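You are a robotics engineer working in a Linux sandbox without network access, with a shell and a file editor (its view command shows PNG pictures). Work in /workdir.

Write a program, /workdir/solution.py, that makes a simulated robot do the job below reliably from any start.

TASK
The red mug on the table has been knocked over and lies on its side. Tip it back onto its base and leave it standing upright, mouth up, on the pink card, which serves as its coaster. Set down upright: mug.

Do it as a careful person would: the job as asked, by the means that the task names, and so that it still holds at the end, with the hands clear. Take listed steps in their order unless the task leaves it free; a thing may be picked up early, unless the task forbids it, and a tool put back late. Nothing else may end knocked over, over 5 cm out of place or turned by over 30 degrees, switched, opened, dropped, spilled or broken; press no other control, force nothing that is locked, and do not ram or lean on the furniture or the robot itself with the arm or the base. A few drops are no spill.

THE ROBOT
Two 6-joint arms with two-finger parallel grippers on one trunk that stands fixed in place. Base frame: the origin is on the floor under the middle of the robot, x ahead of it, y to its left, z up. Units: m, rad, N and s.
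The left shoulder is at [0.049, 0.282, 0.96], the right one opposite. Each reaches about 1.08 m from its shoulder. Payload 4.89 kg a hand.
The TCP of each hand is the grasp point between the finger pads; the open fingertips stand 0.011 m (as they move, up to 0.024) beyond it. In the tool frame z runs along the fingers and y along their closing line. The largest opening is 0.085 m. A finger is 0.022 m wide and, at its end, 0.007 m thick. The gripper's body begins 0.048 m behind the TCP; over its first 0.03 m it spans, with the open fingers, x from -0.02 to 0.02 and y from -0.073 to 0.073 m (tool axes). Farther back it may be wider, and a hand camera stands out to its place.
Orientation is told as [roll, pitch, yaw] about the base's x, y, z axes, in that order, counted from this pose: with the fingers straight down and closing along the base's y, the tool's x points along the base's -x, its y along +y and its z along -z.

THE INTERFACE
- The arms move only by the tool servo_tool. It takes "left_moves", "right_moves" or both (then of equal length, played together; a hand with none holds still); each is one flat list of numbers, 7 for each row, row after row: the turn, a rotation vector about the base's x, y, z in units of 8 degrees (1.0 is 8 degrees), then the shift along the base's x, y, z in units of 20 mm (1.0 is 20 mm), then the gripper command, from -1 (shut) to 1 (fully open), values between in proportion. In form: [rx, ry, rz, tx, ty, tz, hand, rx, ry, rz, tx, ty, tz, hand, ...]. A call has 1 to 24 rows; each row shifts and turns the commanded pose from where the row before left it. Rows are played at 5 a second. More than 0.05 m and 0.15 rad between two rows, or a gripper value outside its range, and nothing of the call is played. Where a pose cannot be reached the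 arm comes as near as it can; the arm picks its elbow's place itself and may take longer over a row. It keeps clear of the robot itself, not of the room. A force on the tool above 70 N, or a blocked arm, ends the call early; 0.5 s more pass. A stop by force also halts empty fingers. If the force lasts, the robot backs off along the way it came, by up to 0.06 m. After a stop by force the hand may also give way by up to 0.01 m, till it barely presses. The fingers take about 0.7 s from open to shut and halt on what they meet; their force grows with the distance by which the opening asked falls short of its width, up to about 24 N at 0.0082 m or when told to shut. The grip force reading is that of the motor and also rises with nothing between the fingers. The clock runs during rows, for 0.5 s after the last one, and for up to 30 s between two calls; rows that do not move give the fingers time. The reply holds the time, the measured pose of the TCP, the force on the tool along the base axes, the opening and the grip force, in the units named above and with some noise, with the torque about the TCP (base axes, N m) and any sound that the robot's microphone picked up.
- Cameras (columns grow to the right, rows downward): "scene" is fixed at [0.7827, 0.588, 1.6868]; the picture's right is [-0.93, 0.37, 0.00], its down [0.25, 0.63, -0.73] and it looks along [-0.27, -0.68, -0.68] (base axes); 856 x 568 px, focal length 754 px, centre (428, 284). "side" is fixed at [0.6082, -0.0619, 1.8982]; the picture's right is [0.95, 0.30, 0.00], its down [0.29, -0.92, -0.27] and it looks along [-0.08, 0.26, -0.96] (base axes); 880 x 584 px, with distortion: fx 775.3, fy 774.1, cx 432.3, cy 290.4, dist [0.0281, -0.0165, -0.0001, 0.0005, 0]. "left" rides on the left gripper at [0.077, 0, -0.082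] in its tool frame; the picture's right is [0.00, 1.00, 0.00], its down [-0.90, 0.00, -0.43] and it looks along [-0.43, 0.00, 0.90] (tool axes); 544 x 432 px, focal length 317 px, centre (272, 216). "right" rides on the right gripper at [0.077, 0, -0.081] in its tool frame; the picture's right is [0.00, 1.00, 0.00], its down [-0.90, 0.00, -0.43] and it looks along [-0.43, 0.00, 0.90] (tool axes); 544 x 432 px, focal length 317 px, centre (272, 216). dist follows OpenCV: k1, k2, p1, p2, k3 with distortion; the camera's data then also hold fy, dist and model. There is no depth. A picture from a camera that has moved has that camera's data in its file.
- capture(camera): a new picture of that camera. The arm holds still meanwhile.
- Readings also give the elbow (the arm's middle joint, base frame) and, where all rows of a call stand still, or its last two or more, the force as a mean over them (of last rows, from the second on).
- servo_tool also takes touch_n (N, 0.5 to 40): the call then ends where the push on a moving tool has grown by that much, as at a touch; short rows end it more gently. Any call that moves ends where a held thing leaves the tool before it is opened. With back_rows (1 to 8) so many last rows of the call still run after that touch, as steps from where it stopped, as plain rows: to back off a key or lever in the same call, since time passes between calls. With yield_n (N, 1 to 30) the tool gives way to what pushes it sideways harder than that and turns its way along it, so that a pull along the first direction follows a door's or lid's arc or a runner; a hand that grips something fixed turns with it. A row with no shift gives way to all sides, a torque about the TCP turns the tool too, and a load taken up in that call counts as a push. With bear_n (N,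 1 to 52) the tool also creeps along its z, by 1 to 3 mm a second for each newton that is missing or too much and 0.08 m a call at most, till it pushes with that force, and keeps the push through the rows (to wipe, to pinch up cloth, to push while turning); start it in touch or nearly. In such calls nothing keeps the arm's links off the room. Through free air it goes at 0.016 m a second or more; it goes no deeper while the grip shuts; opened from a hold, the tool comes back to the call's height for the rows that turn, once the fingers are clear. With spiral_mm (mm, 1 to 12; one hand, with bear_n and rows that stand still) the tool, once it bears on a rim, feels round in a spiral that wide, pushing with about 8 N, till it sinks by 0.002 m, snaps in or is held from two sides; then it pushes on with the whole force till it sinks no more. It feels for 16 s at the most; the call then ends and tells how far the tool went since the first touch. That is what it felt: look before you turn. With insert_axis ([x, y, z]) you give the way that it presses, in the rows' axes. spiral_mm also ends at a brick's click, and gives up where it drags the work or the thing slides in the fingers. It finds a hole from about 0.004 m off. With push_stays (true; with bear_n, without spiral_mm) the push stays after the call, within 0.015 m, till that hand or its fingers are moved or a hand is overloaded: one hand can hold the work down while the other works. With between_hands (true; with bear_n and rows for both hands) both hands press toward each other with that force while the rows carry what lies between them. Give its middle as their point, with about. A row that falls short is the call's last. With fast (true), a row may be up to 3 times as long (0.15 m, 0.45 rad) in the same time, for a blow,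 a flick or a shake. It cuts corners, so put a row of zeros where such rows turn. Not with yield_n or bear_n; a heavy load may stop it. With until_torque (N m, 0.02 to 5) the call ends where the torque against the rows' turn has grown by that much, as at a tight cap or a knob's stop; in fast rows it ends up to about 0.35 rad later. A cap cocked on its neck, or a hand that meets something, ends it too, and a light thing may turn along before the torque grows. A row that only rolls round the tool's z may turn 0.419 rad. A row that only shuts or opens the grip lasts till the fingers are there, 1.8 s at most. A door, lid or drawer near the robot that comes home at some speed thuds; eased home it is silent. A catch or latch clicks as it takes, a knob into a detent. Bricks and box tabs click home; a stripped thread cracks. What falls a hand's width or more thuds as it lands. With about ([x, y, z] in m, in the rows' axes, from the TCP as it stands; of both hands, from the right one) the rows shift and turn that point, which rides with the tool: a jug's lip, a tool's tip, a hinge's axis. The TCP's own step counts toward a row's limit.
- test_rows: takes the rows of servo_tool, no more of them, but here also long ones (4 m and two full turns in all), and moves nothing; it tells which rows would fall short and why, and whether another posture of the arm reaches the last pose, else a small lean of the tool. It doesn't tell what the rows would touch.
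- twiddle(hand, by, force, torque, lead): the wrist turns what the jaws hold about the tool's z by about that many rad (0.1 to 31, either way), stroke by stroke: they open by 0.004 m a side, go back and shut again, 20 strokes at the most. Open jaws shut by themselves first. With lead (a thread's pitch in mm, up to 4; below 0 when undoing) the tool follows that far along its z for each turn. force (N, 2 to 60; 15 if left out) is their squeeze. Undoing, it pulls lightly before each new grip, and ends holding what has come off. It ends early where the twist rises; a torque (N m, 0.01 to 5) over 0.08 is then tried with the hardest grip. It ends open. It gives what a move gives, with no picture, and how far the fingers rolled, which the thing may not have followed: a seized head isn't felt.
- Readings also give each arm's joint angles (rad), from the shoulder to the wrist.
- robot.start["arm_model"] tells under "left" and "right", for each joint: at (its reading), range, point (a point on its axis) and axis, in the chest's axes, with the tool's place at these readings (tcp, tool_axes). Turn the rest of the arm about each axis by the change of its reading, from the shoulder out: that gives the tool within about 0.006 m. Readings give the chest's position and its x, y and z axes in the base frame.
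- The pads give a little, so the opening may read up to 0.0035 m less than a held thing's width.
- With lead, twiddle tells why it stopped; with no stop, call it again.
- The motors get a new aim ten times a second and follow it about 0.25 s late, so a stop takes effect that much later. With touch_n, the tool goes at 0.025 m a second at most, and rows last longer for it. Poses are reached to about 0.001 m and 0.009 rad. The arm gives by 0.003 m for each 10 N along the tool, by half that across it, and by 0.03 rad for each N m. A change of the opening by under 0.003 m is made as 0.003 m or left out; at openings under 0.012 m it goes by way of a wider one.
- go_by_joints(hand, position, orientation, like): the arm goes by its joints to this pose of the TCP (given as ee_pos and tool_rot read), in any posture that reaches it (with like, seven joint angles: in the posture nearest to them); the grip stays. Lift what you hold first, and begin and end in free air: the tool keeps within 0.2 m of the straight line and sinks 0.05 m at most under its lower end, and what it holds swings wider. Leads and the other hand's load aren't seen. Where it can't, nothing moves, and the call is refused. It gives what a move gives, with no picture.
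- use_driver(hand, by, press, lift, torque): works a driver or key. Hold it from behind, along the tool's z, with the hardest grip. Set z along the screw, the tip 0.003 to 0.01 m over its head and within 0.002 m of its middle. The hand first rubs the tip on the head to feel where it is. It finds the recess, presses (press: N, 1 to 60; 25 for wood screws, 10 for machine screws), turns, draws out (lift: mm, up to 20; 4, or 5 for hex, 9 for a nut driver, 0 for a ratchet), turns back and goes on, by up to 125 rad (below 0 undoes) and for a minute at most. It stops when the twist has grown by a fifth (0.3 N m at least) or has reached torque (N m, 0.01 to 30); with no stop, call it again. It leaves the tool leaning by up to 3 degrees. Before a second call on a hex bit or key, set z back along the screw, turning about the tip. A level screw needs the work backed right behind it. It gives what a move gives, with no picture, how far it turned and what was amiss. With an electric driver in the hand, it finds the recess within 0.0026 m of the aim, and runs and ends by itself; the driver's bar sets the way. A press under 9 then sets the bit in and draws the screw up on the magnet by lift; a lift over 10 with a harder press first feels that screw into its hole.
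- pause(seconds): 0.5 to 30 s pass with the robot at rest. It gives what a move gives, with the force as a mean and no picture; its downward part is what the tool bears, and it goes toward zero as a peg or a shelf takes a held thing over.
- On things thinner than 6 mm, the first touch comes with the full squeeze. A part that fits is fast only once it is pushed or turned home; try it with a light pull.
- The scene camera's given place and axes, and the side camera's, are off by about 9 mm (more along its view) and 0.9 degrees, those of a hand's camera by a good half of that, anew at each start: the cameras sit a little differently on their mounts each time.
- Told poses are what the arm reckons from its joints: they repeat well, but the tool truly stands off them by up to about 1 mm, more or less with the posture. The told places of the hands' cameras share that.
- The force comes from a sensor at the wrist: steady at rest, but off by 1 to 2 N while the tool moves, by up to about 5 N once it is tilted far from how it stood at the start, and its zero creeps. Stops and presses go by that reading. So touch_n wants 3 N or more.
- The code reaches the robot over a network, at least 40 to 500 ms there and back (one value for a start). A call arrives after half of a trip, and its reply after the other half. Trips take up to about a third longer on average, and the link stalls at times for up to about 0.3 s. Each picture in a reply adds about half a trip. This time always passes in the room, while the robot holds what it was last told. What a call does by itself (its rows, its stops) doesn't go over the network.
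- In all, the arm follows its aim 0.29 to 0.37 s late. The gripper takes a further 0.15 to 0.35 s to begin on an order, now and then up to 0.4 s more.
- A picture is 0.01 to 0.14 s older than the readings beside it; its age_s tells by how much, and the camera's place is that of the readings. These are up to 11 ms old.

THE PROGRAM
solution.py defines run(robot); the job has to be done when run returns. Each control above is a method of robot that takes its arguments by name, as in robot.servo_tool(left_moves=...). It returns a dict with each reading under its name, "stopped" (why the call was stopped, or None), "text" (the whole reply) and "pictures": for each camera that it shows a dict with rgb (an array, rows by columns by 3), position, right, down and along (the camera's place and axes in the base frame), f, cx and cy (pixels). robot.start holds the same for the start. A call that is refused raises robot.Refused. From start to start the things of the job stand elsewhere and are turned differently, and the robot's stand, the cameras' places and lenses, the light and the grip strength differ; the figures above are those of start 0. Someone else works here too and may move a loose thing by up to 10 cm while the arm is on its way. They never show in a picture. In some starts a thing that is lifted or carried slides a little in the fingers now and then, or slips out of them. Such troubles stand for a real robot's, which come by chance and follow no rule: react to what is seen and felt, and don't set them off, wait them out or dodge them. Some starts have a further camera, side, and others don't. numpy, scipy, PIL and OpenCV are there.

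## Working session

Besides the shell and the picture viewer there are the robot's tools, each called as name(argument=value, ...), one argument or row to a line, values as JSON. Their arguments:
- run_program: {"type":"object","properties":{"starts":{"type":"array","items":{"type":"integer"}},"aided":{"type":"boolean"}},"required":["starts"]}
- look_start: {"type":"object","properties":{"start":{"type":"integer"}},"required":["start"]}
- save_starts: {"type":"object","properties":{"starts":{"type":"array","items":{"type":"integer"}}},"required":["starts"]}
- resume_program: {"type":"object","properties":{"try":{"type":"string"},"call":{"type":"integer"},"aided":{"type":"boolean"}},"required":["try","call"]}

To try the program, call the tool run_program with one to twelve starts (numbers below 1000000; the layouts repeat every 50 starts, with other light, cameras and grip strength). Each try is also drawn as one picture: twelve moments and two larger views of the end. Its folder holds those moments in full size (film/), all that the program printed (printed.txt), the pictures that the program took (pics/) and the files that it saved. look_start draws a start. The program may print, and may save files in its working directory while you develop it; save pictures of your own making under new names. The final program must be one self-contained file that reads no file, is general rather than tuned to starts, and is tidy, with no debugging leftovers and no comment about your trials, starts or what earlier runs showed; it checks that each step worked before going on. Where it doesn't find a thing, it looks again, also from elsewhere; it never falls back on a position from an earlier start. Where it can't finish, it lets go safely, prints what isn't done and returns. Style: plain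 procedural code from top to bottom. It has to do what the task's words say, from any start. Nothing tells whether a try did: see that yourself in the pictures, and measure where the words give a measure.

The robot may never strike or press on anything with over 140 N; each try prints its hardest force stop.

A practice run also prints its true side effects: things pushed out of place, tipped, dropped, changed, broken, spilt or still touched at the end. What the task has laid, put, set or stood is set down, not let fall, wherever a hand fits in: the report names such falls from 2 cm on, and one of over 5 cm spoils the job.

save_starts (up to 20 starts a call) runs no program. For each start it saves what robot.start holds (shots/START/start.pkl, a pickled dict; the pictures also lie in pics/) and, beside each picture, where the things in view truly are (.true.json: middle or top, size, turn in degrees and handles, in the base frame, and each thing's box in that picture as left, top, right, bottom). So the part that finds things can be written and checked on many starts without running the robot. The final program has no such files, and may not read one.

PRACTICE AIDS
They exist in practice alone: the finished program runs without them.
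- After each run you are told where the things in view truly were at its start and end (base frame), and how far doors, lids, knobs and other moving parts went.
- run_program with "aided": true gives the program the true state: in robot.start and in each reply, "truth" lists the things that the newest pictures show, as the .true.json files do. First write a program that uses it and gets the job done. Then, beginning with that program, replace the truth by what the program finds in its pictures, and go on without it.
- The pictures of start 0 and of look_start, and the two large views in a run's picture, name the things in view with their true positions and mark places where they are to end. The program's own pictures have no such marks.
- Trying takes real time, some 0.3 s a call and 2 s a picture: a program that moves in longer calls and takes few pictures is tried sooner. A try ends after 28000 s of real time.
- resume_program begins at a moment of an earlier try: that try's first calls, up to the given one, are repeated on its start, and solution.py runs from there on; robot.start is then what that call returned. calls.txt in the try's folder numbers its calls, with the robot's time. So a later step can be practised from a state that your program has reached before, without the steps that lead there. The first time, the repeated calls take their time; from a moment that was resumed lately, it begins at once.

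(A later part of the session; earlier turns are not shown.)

View /workdir/view/a_0.png

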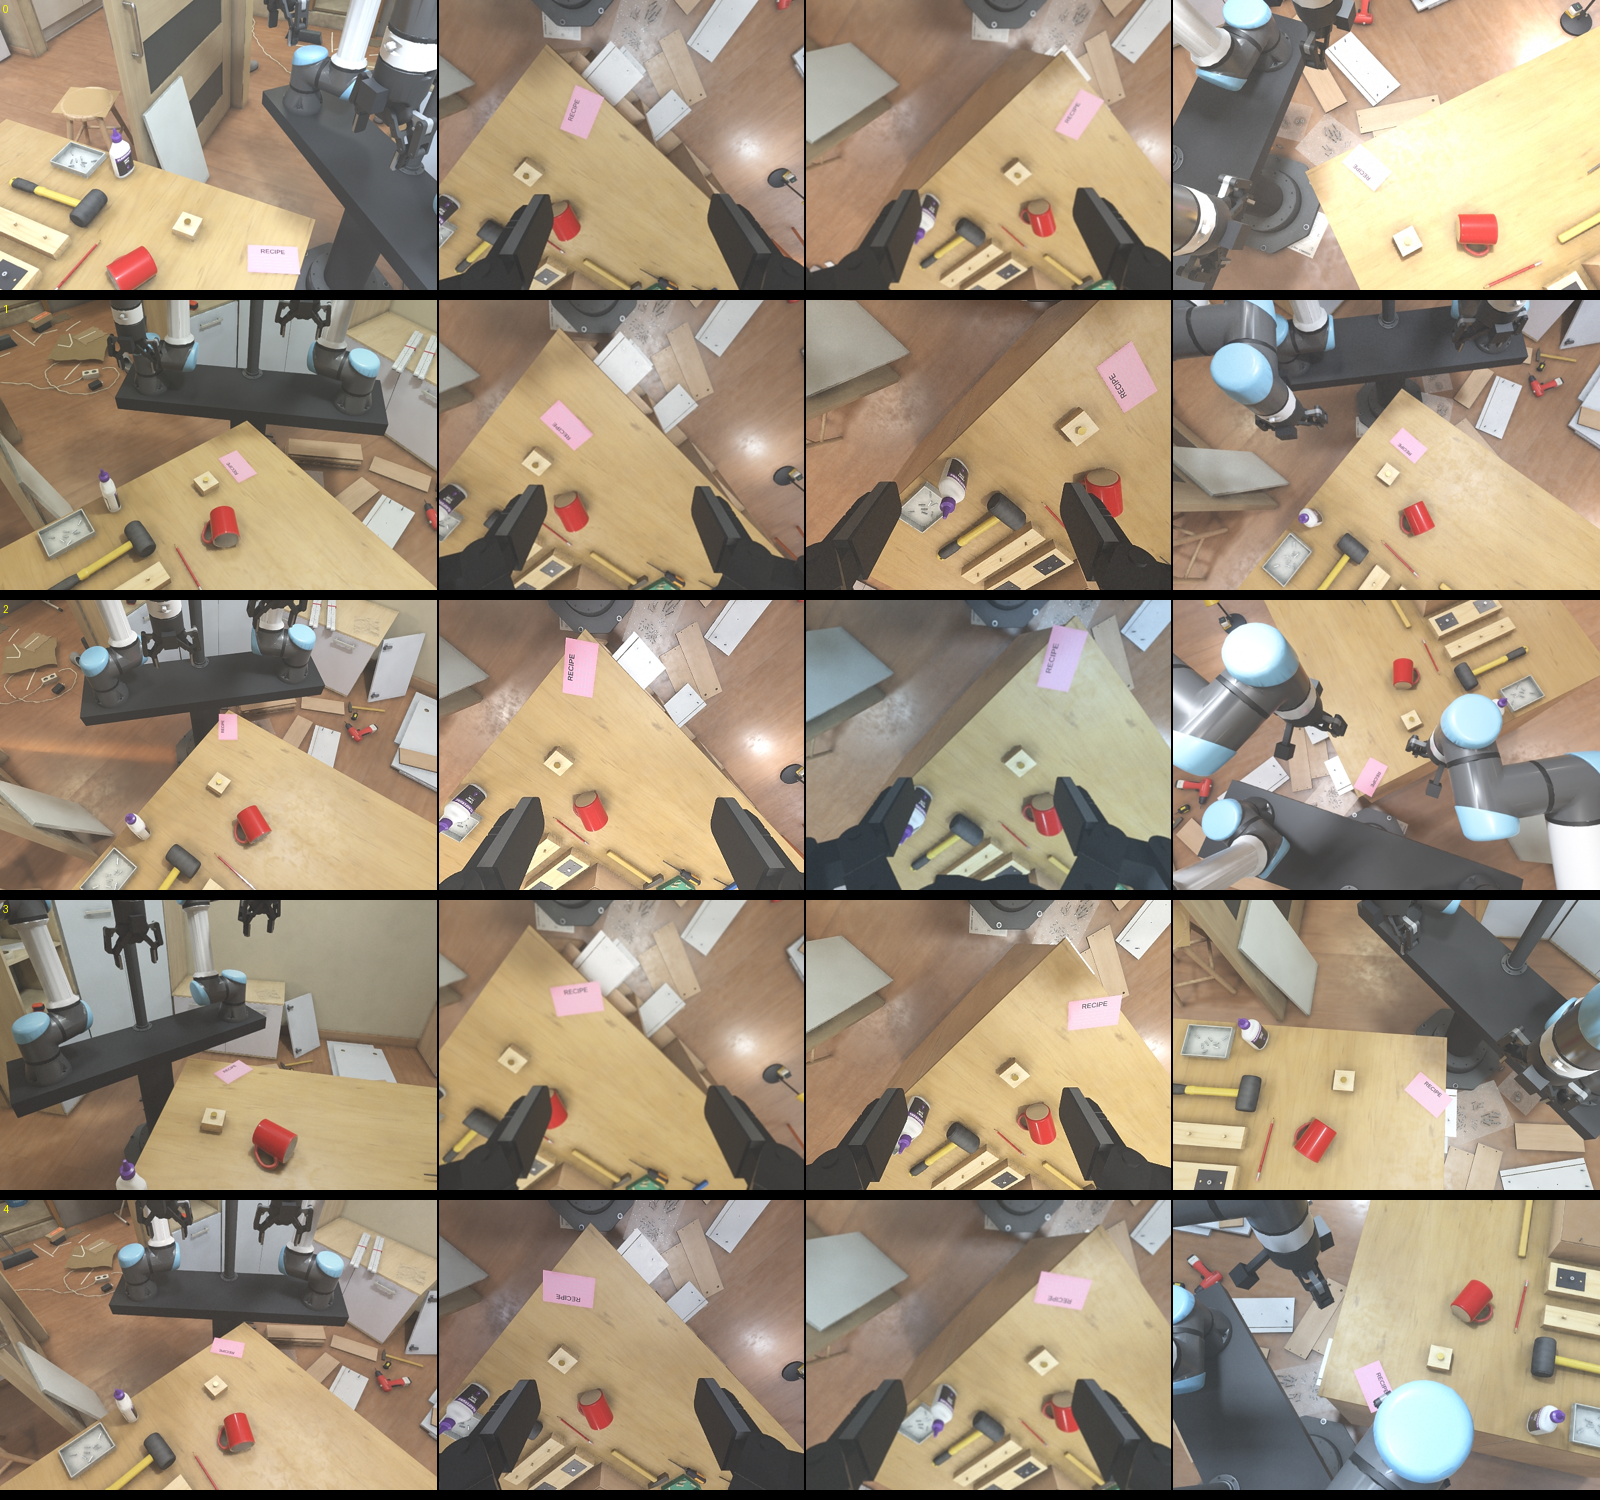

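View /workdir/view/a_1.png

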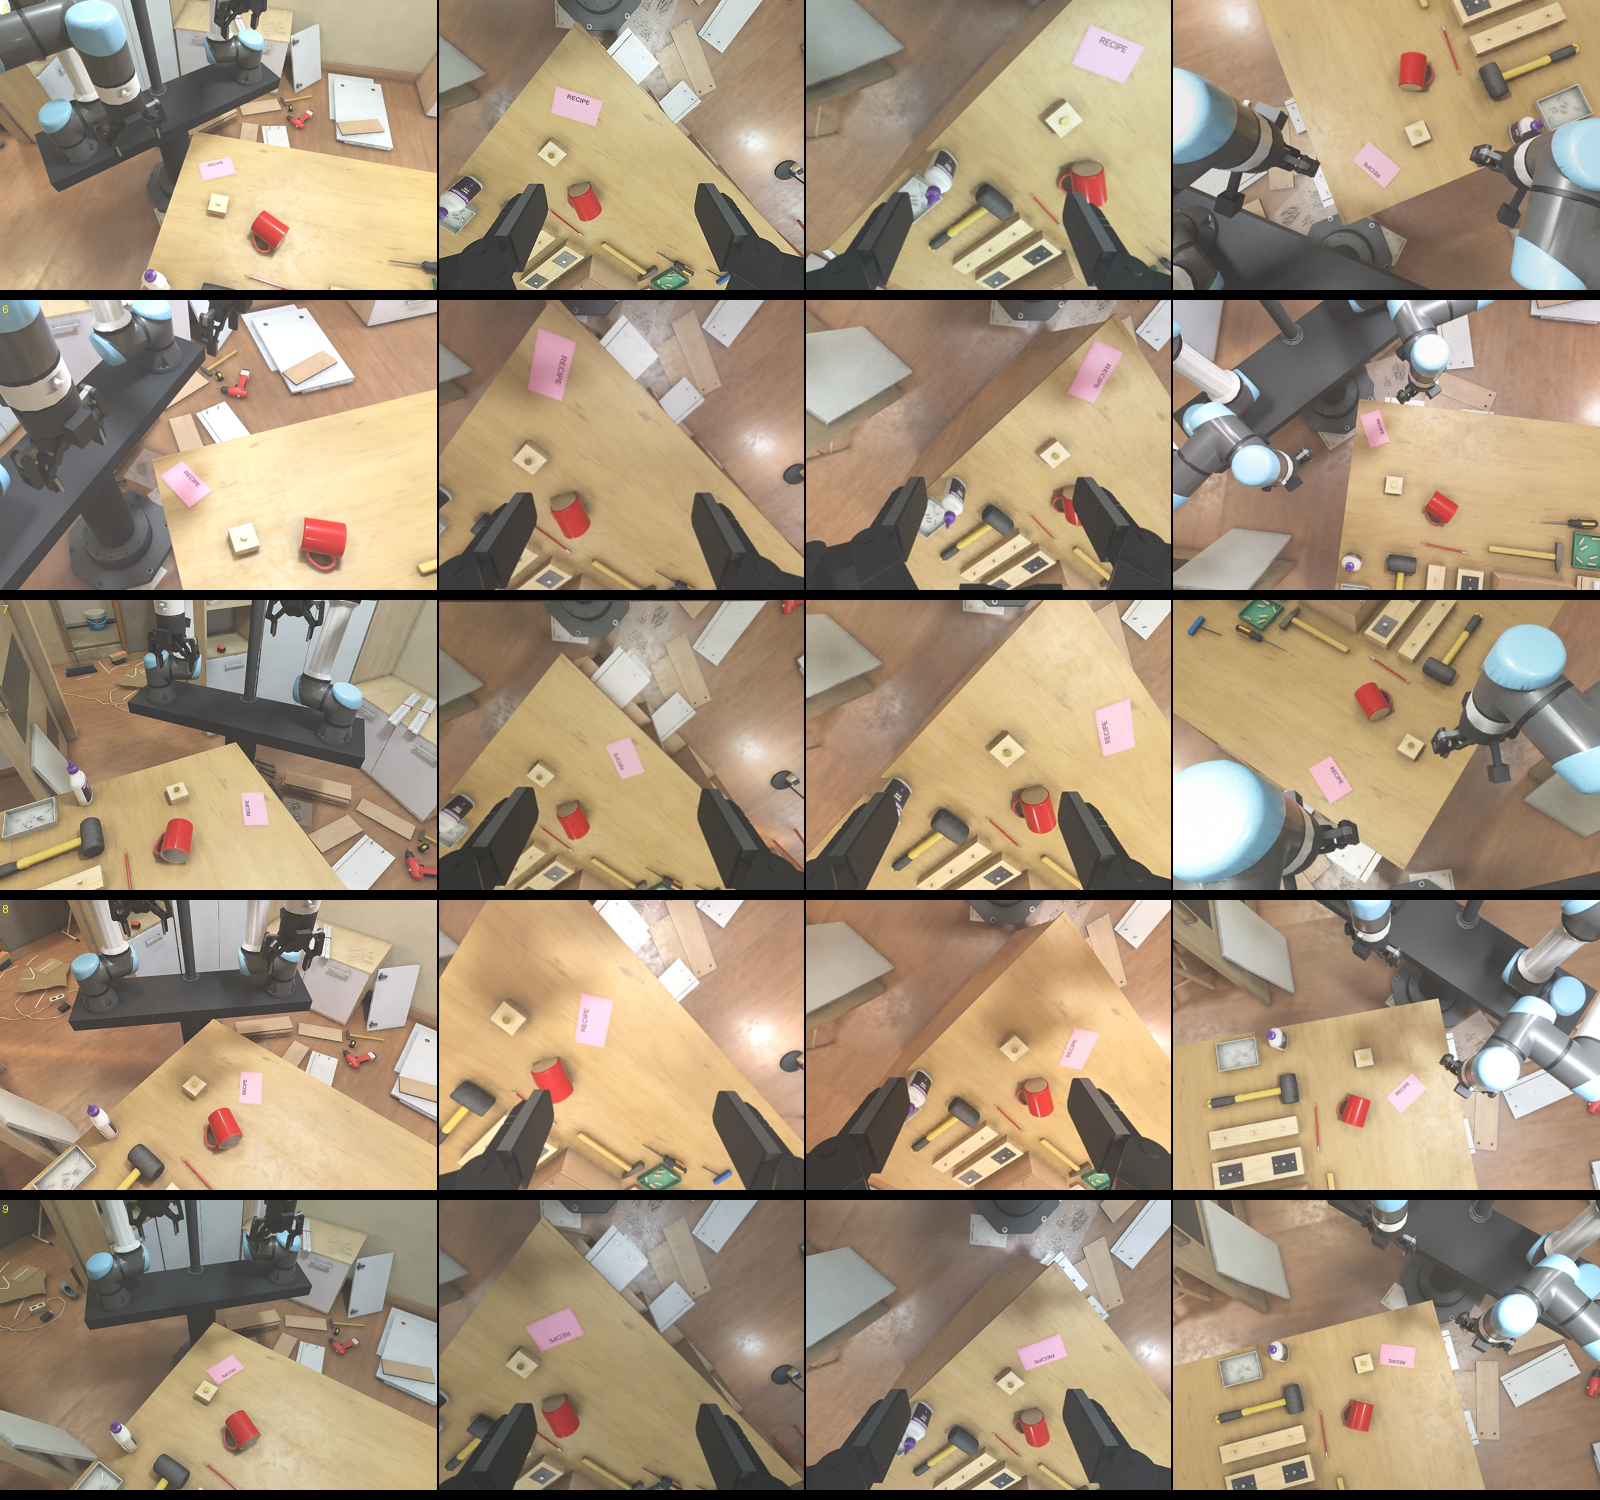

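View /workdir/view/a_2.png

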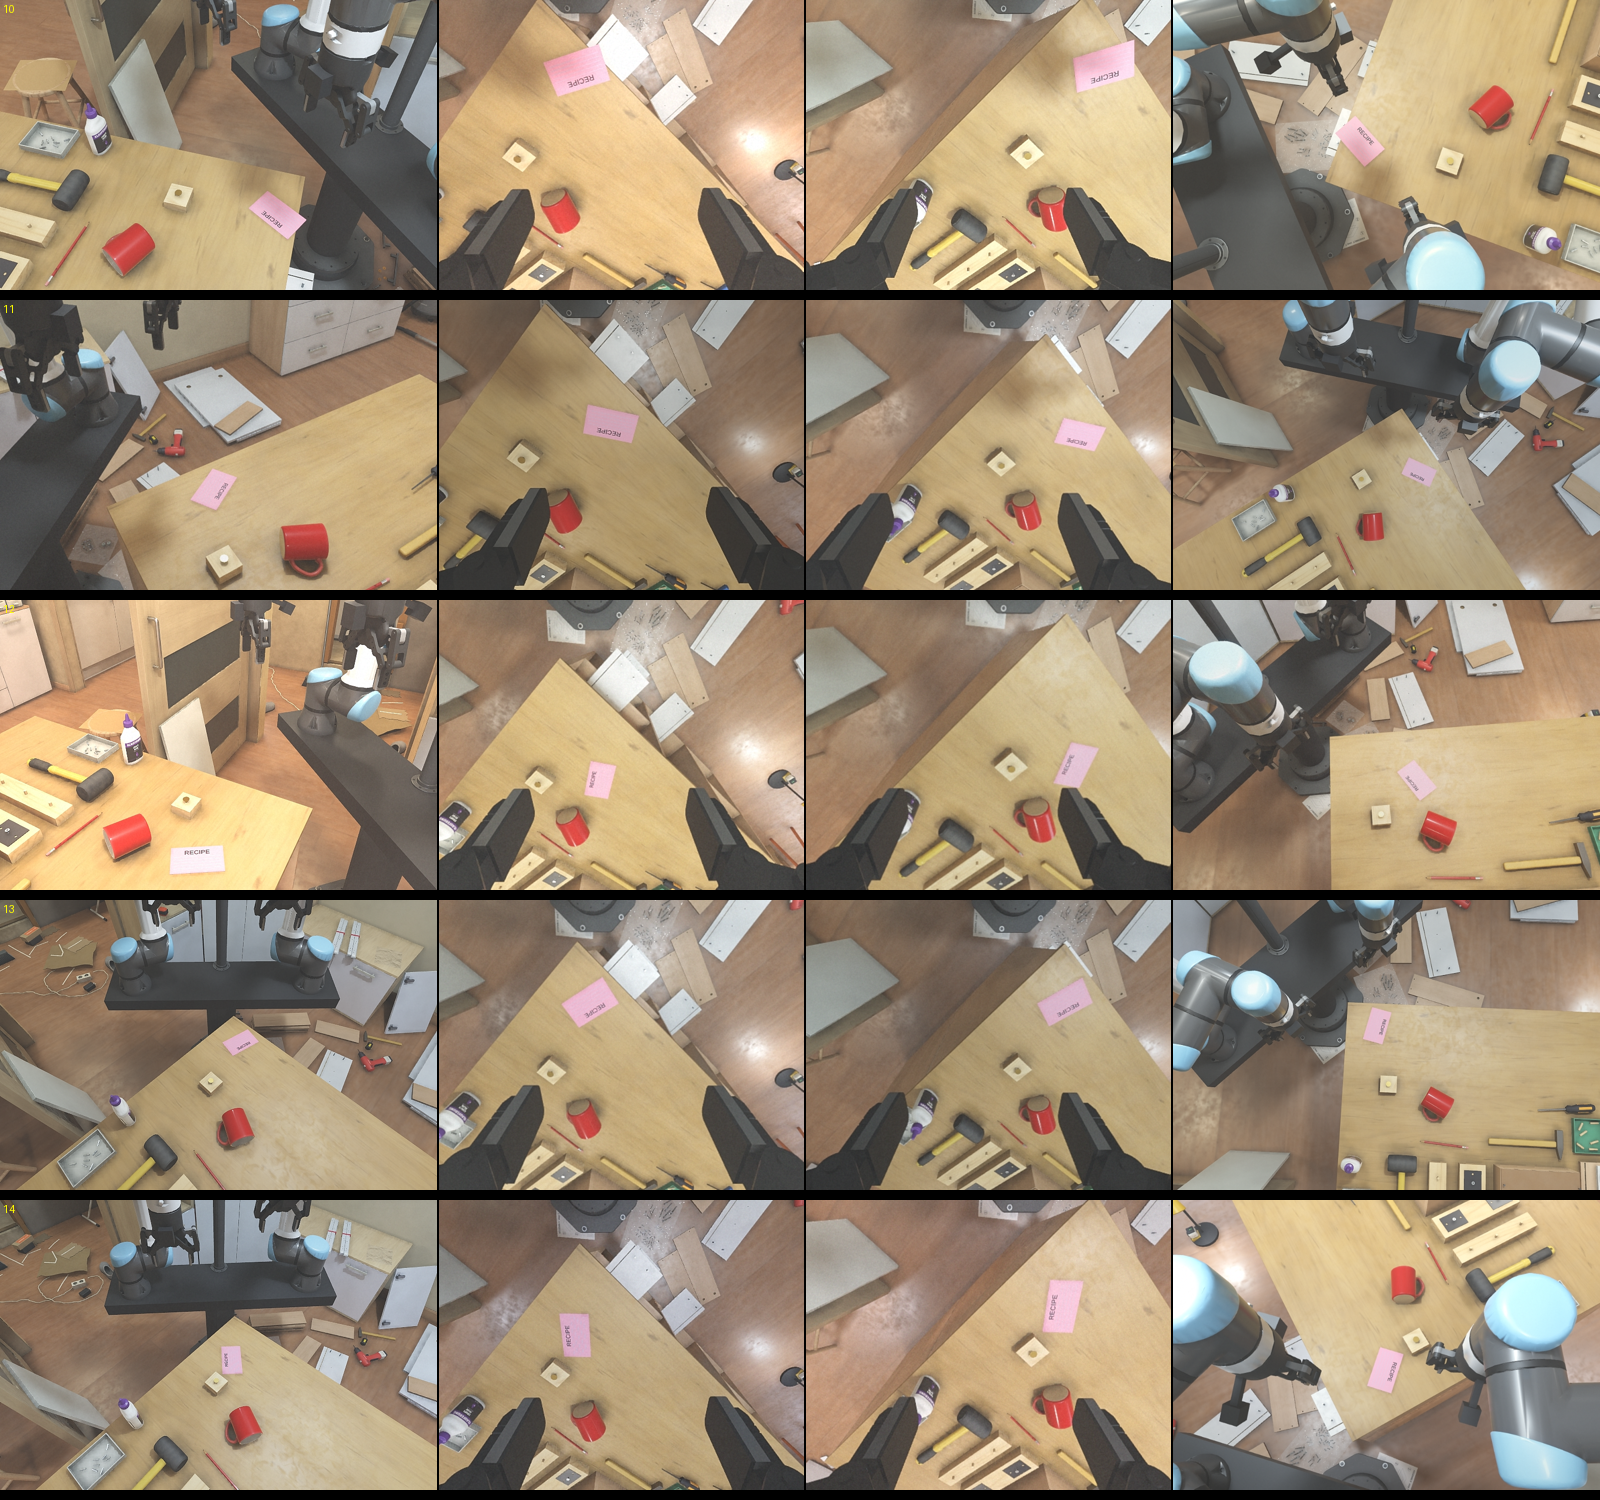

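View /workdir/view/a_3.png

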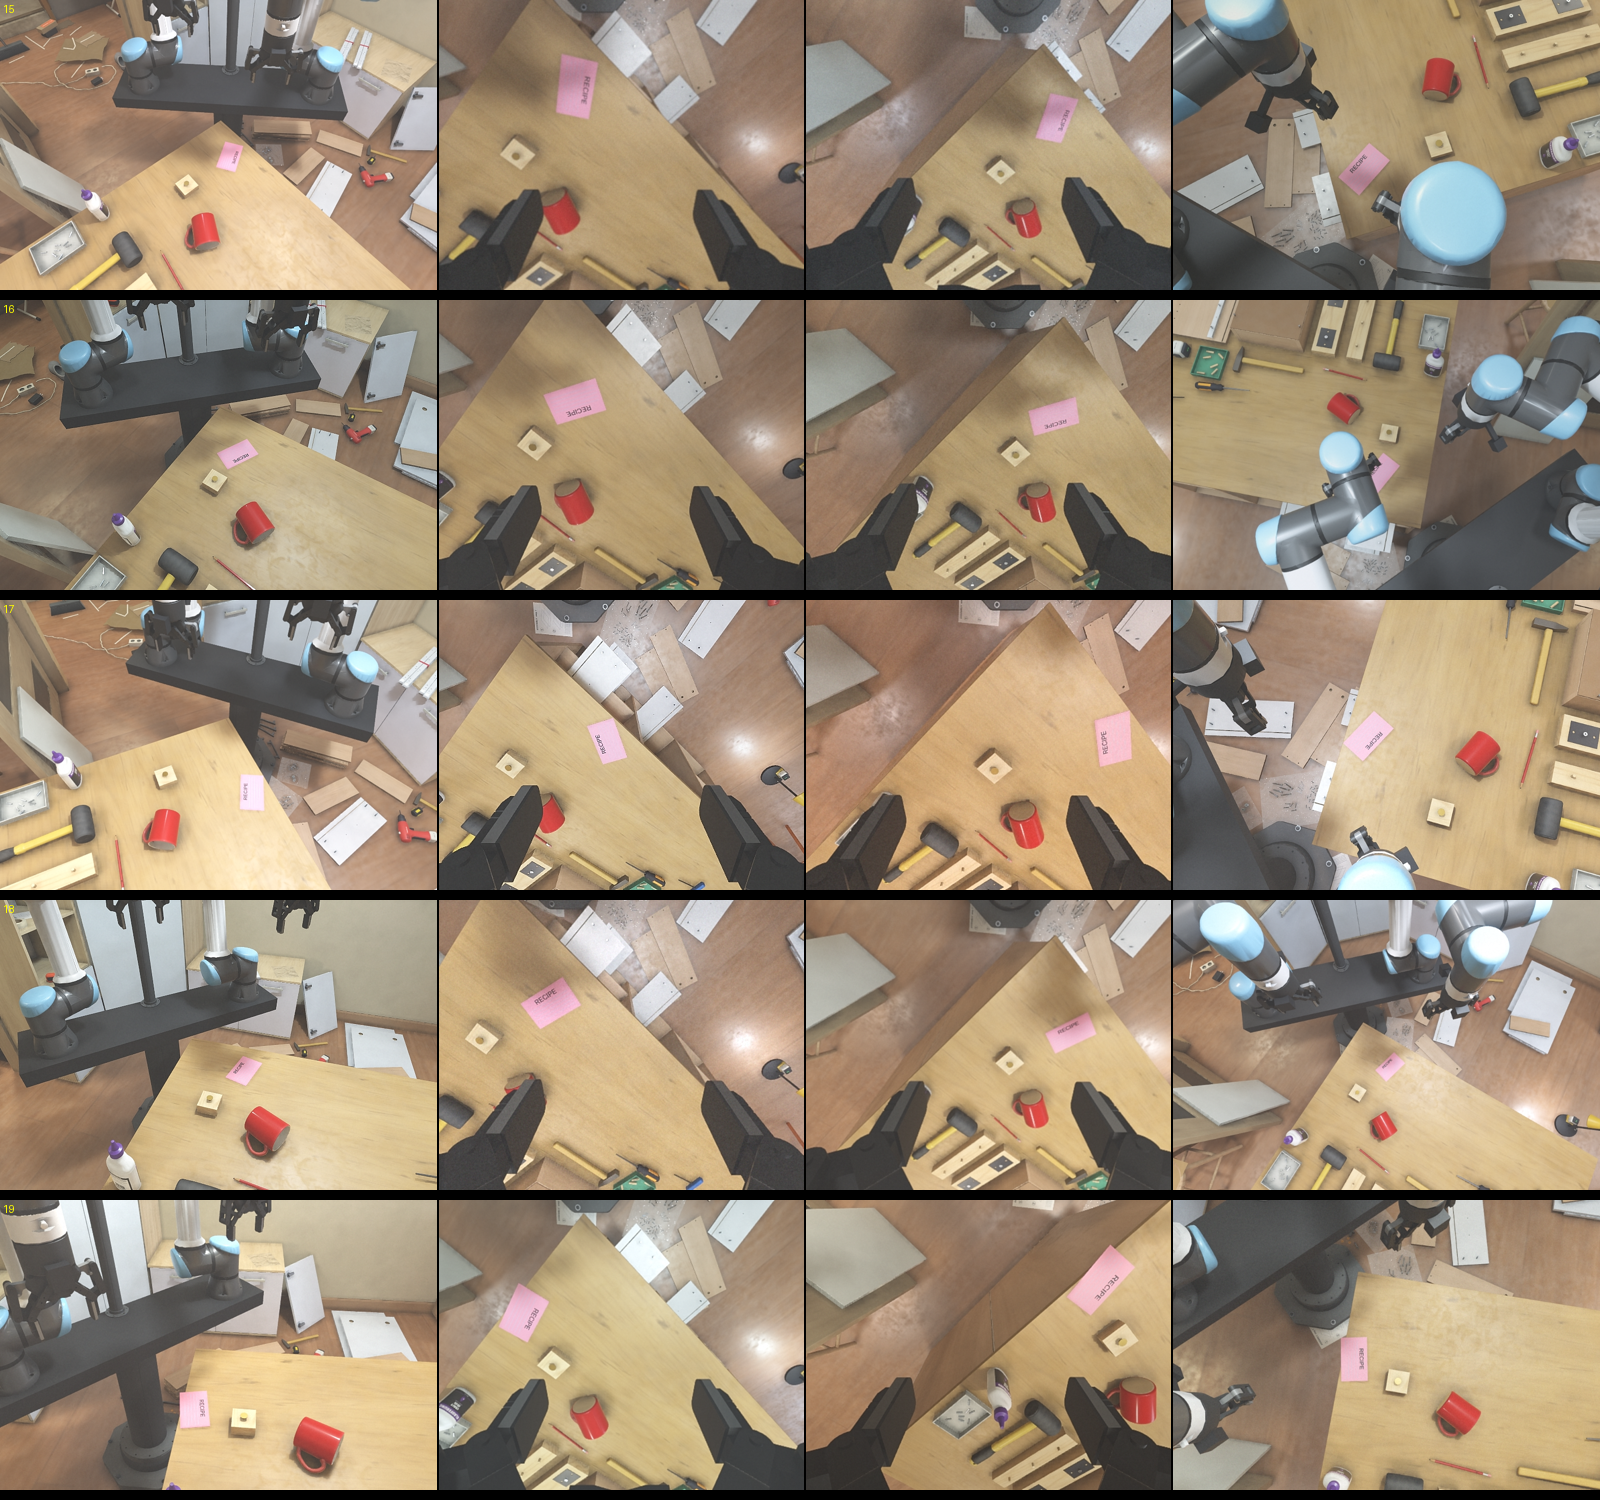

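```bash
cd /workdir; cat > crop.py <<'E'
import pickle,json
from PIL import Image, ImageDraw
o=Image.new('RGB',(1600,1200))
L=[(1,'scene'),(7,'scene'),(18,'scene'),(6,'scene'),(7,'right'),(1,'right'),(16,'left'),(19,'right'),(0,'side'),(19,'side'),(10,'side'),(14,'side')]
for i,(s,c) in enumerate(L):
    d=pickle.load(open(f'shots/{s}/start.pkl','rb'))
    t=[t for t in json.load(open(f'shots/{s}/pics/000_{c}.true.json'))['things'] if t['name']=='mug'][0]
    b=t['box']; cx,cy=(b[0]+b[2])/2,(b[1]+b[3])/2; r=max(b[2]-b[0],b[3]-b[1])*.7
    im=Image.fromarray(d['pictures'][c]['rgb']).crop((int(cx-r),int(cy-r),int(cx+r),int(cy+r))).resize((400,400),Image.BICUBIC)
    ImageDraw.Draw(im).text((3,3),f'{s} {c}')
    o.paste(im,(400*(i%4),400*(i//4)))
o.save('view/crop.png')
E
python3 crop.py
```

```text
(no output)
```

View /workdir/view/crop.png

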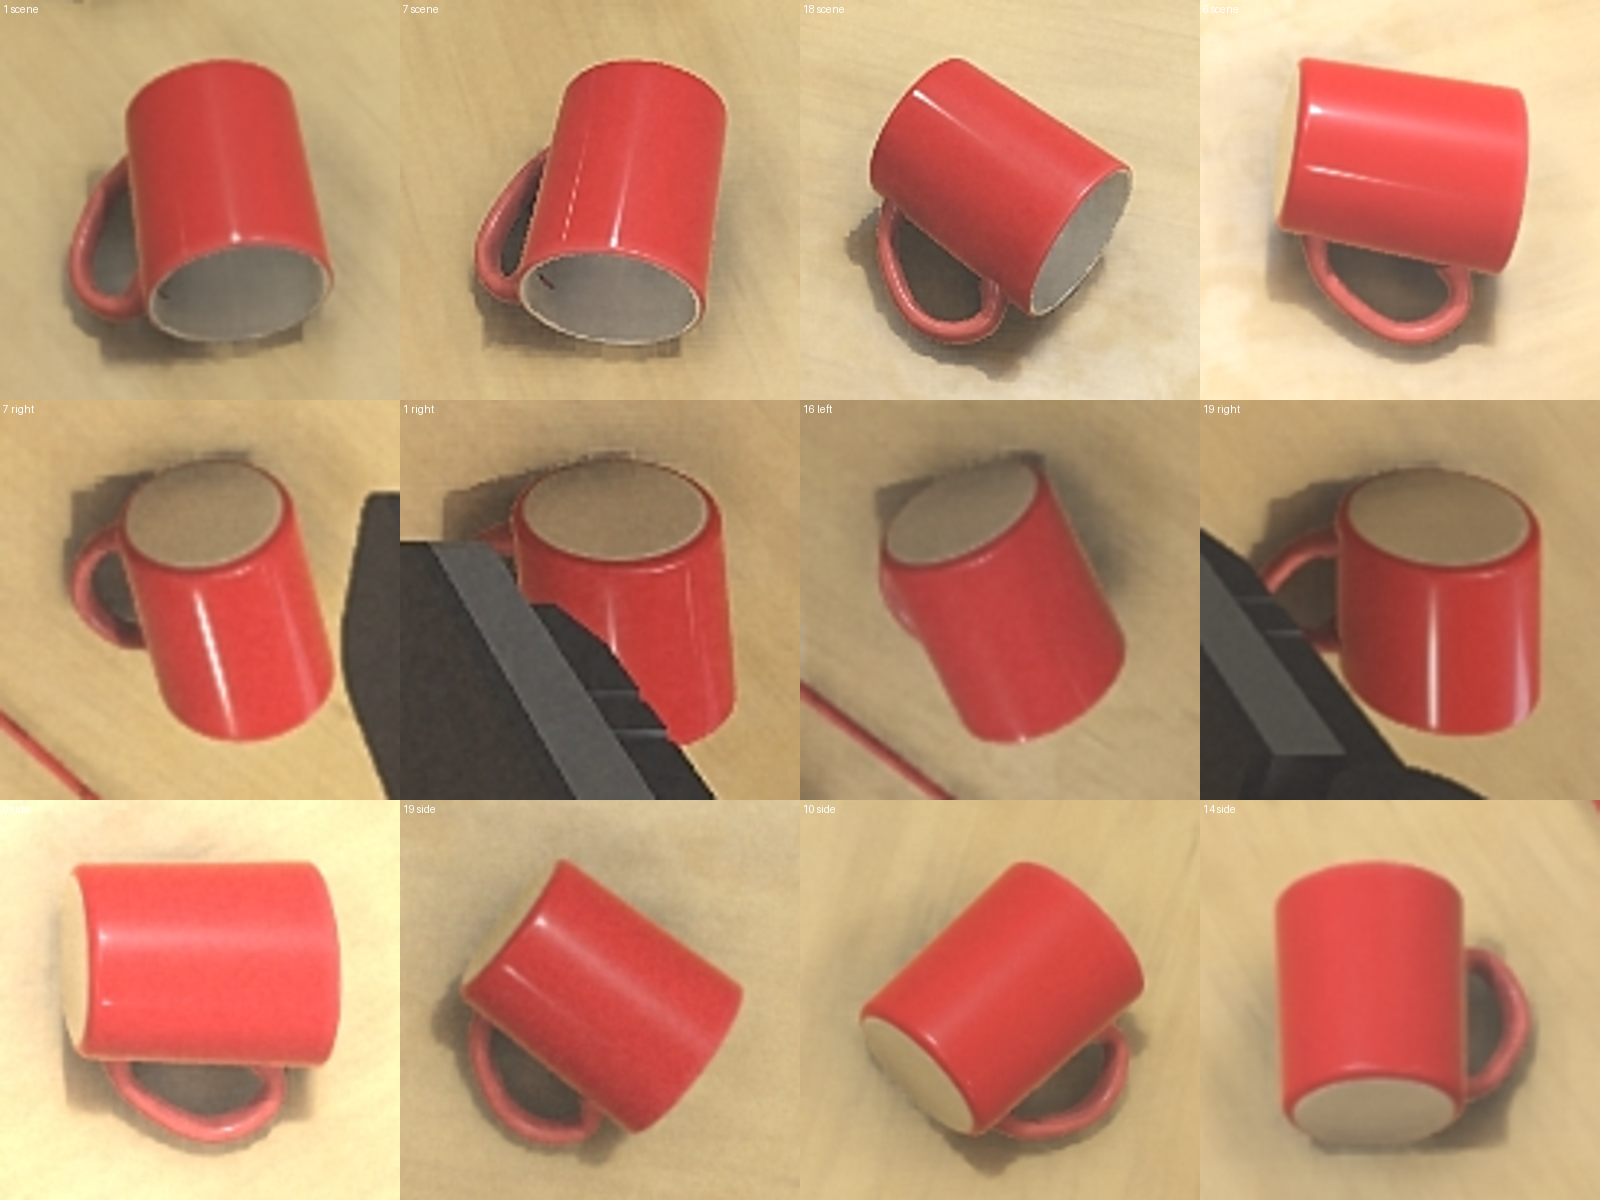

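```bash
cd /workdir; cat > cal0.py <<'E'
import pickle,json,numpy as np
from scipy.spatial.transform import Rotation as Rot
from PIL import Image, ImageDraw
np.set_printoptions(precision=4,suppress=True,linewidth=200)
R0=np.diag([-1.,1,-1])
o=Image.new('RGB',(1632,1296))
for s in range(20):
    d=pickle.load(open(f'shots/{s}/start.pkl','rb'))
    for h in ['left','right']:
        R=Rot.from_euler('xyz',d[h+'_tool_rot']).as_matrix()@R0
        p=d['pictures'][h]
        if s<10: print(s,h,R.T@(p['position']-d[h+'_ee_pos']),R.T@p['right'],R.T@p['along'],p['f'],p['cx'],p['cy'],p['rgb'].shape,p.get('dist'),d[h+'_gripper_width'])
    print('   ',[(c,d['pictures'][c]['rgb'].shape,d['pictures'][c].get('model')) for c in ['scene','side']]) if s<6 else 0
for i,(s,h) in enumerate([(1,'right'),(2,'left'),(3,'left'),(5,'left')]):
    d=pickle.load(open(f'shots/{s}/start.pkl','rb'))
    im=Image.fromarray(d['pictures'][h]['rgb']).crop((0,216,544,432)).resize((1632//2,648//2),Image.BICUBIC)
    o.paste(im,(816*(i%2),324*(i//2)))
d=pickle.load(open(f'shots/2/start.pkl','rb'))
o.paste(Image.fromarray(d['pictures']['left']['rgb']).crop((0,216,544,432)).resize((1632,648),Image.BICUBIC),(0,648))
o.save('view/crop.png')
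E
python3 cal0.py
```

```text
0 left [ 0.0767 -0.0001 -0.082 ] [0.0013 1.     0.0007] [-0.4308 -0.0001  0.9024] 316.9 272.0 216.0 (432, 544, 3) None 0.0853
0 right [ 0.0777 -0.001  -0.0818] [0.0001 1.     0.0016] [-0.4314 -0.0015  0.9021] 316.9 272.0 216.0 (432, 544, 3) None 0.0853
    [('scene', (568, 856, 3), None), ('side', (584, 880, 3), 'radial')]
1 left [ 0.0769 -0.0004 -0.0819] [0.0015 1.     0.0001] [-0.4306  0.0006  0.9025] 316.9 272.0 216.0 (432, 544, 3) None 0.0852
1 right [ 0.0782 -0.0002 -0.0818] [ 0.0011  1.     -0.0005] [-0.4309  0.0009  0.9024] 316.9 272.0 216.0 (432, 544, 3) None 0.0852
    [('scene', (568, 856, 3), None), ('side', (584, 880, 3), 'radial')]
2 left [ 0.077  -0.0004 -0.0819] [0.0012 1.     0.0003] [-0.4304  0.0003  0.9026] 316.9 272.0 216.0 (432, 544, 3) None 0.0851
2 right [ 0.0763 -0.001  -0.0806] [ 0.0011  1.     -0.0005] [-0.4292  0.0009  0.9033] 316.9 272.0 216.0 (432, 544, 3) None 0.0851
    [('scene', (568, 856, 3), None), ('side', (584, 880, 3), 'radial')]
3 left [ 0.0766  0.0002 -0.0821] [-0.0006  1.      0.0005] [-0.4307 -0.0006  0.9025] 316.9 272.0 216.0 (432, 544, 3) None 0.0853
3 right [ 0.0759 -0.0003 -0.0815] [-0.001   1.     -0.0005] [-0.4301  0.      0.9028] 316.9 272.0 216.0 (432, 544, 3) None 0.0853
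    [('scene', (568, 856, 3), None), ('side', (584, 880, 3), 'radial')]
4 left [ 0.077  -0.0003 -0.0818] [-0.0005  1.     -0.0008] [-0.4319  0.0005  0.9019] 316.9 272.0 216.0 (432, 544, 3) None 0.0851
4 right [ 0.0779  0.0005 -0.0813] [-0.0021  1.     -0.0016] [-0.4317  0.0004  0.902 ] 316.9 272.0 216.0 (432, 544, 3) None 0.0851
    [('scene', (568, 856, 3), None), ('side', (584, 880, 3), 'radial')]
5 left [ 0.0768  0.0005 -0.082 ] [0.0007 1.     0.0015] [-0.4296 -0.0011  0.903 ] 316.9 272.0 216.0 (432, 544, 3) None 0.0853
5 right [ 0.076  -0.0003 -0.0817] [0.0009 1.     0.0021] [-0.4303 -0.0014  0.9026] 316.9 272.0 216.0 (432, 544, 3) None 0.0853
    [('scene', (568, 856, 3), None), ('side', (584, 880, 3), 'radial')]
6 left [ 0.0771 -0.     -0.0818] [-0.0004  1.     -0.002 ] [-0.4293  0.0017  0.9032] 316.9 272.0 216.0 (432, 544, 3) None 0.0851
6 right [ 0.0776  0.001  -0.0815] [-0.0003  1.     -0.001 ] [-0.4301  0.0007  0.9028] 316.9 272.0 216.0 (432, 544, 3) None 0.0851
7 left [ 0.0766  0.0003 -0.0818] [-0.0001  1.      0.0002] [-0.4306 -0.0002  0.9026] 316.9 272.0 216.0 (432, 544, 3) None 0.0853
7 right [ 0.076  -0.0007 -0.0819] [0.0006 1.     0.0001] [-0.4305  0.0001  0.9025] 316.9 272.0 216.0 (432, 544, 3) None 0.0853
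8 left [ 0.0771 -0.0002 -0.0818] [0.0002 1.     0.0003] [-0.4313 -0.0002  0.9022] 316.9 272.0 216.0 (432, 544, 3) None 0.0851
8 right [ 0.0775  0.0006 -0.0817] [0.0004 1.     0.0006] [-0.4316 -0.0003  0.902 ] 316.9 272.0 216.0 (432, 544, 3) None 0.0851
9 left [ 0.0771 -0.0005 -0.0817] [0.0025 1.     0.0006] [-0.4323  0.0005  0.9017] 316.9 272.0 216.0 (432, 544, 3) None 0.0852
9 right [ 0.078   0.0002 -0.0817] [0.0019 1.     0.0001] [-0.4318  0.0007  0.9019] 316.9 272.0 216.0 (432, 544, 3) None 0.0852
```

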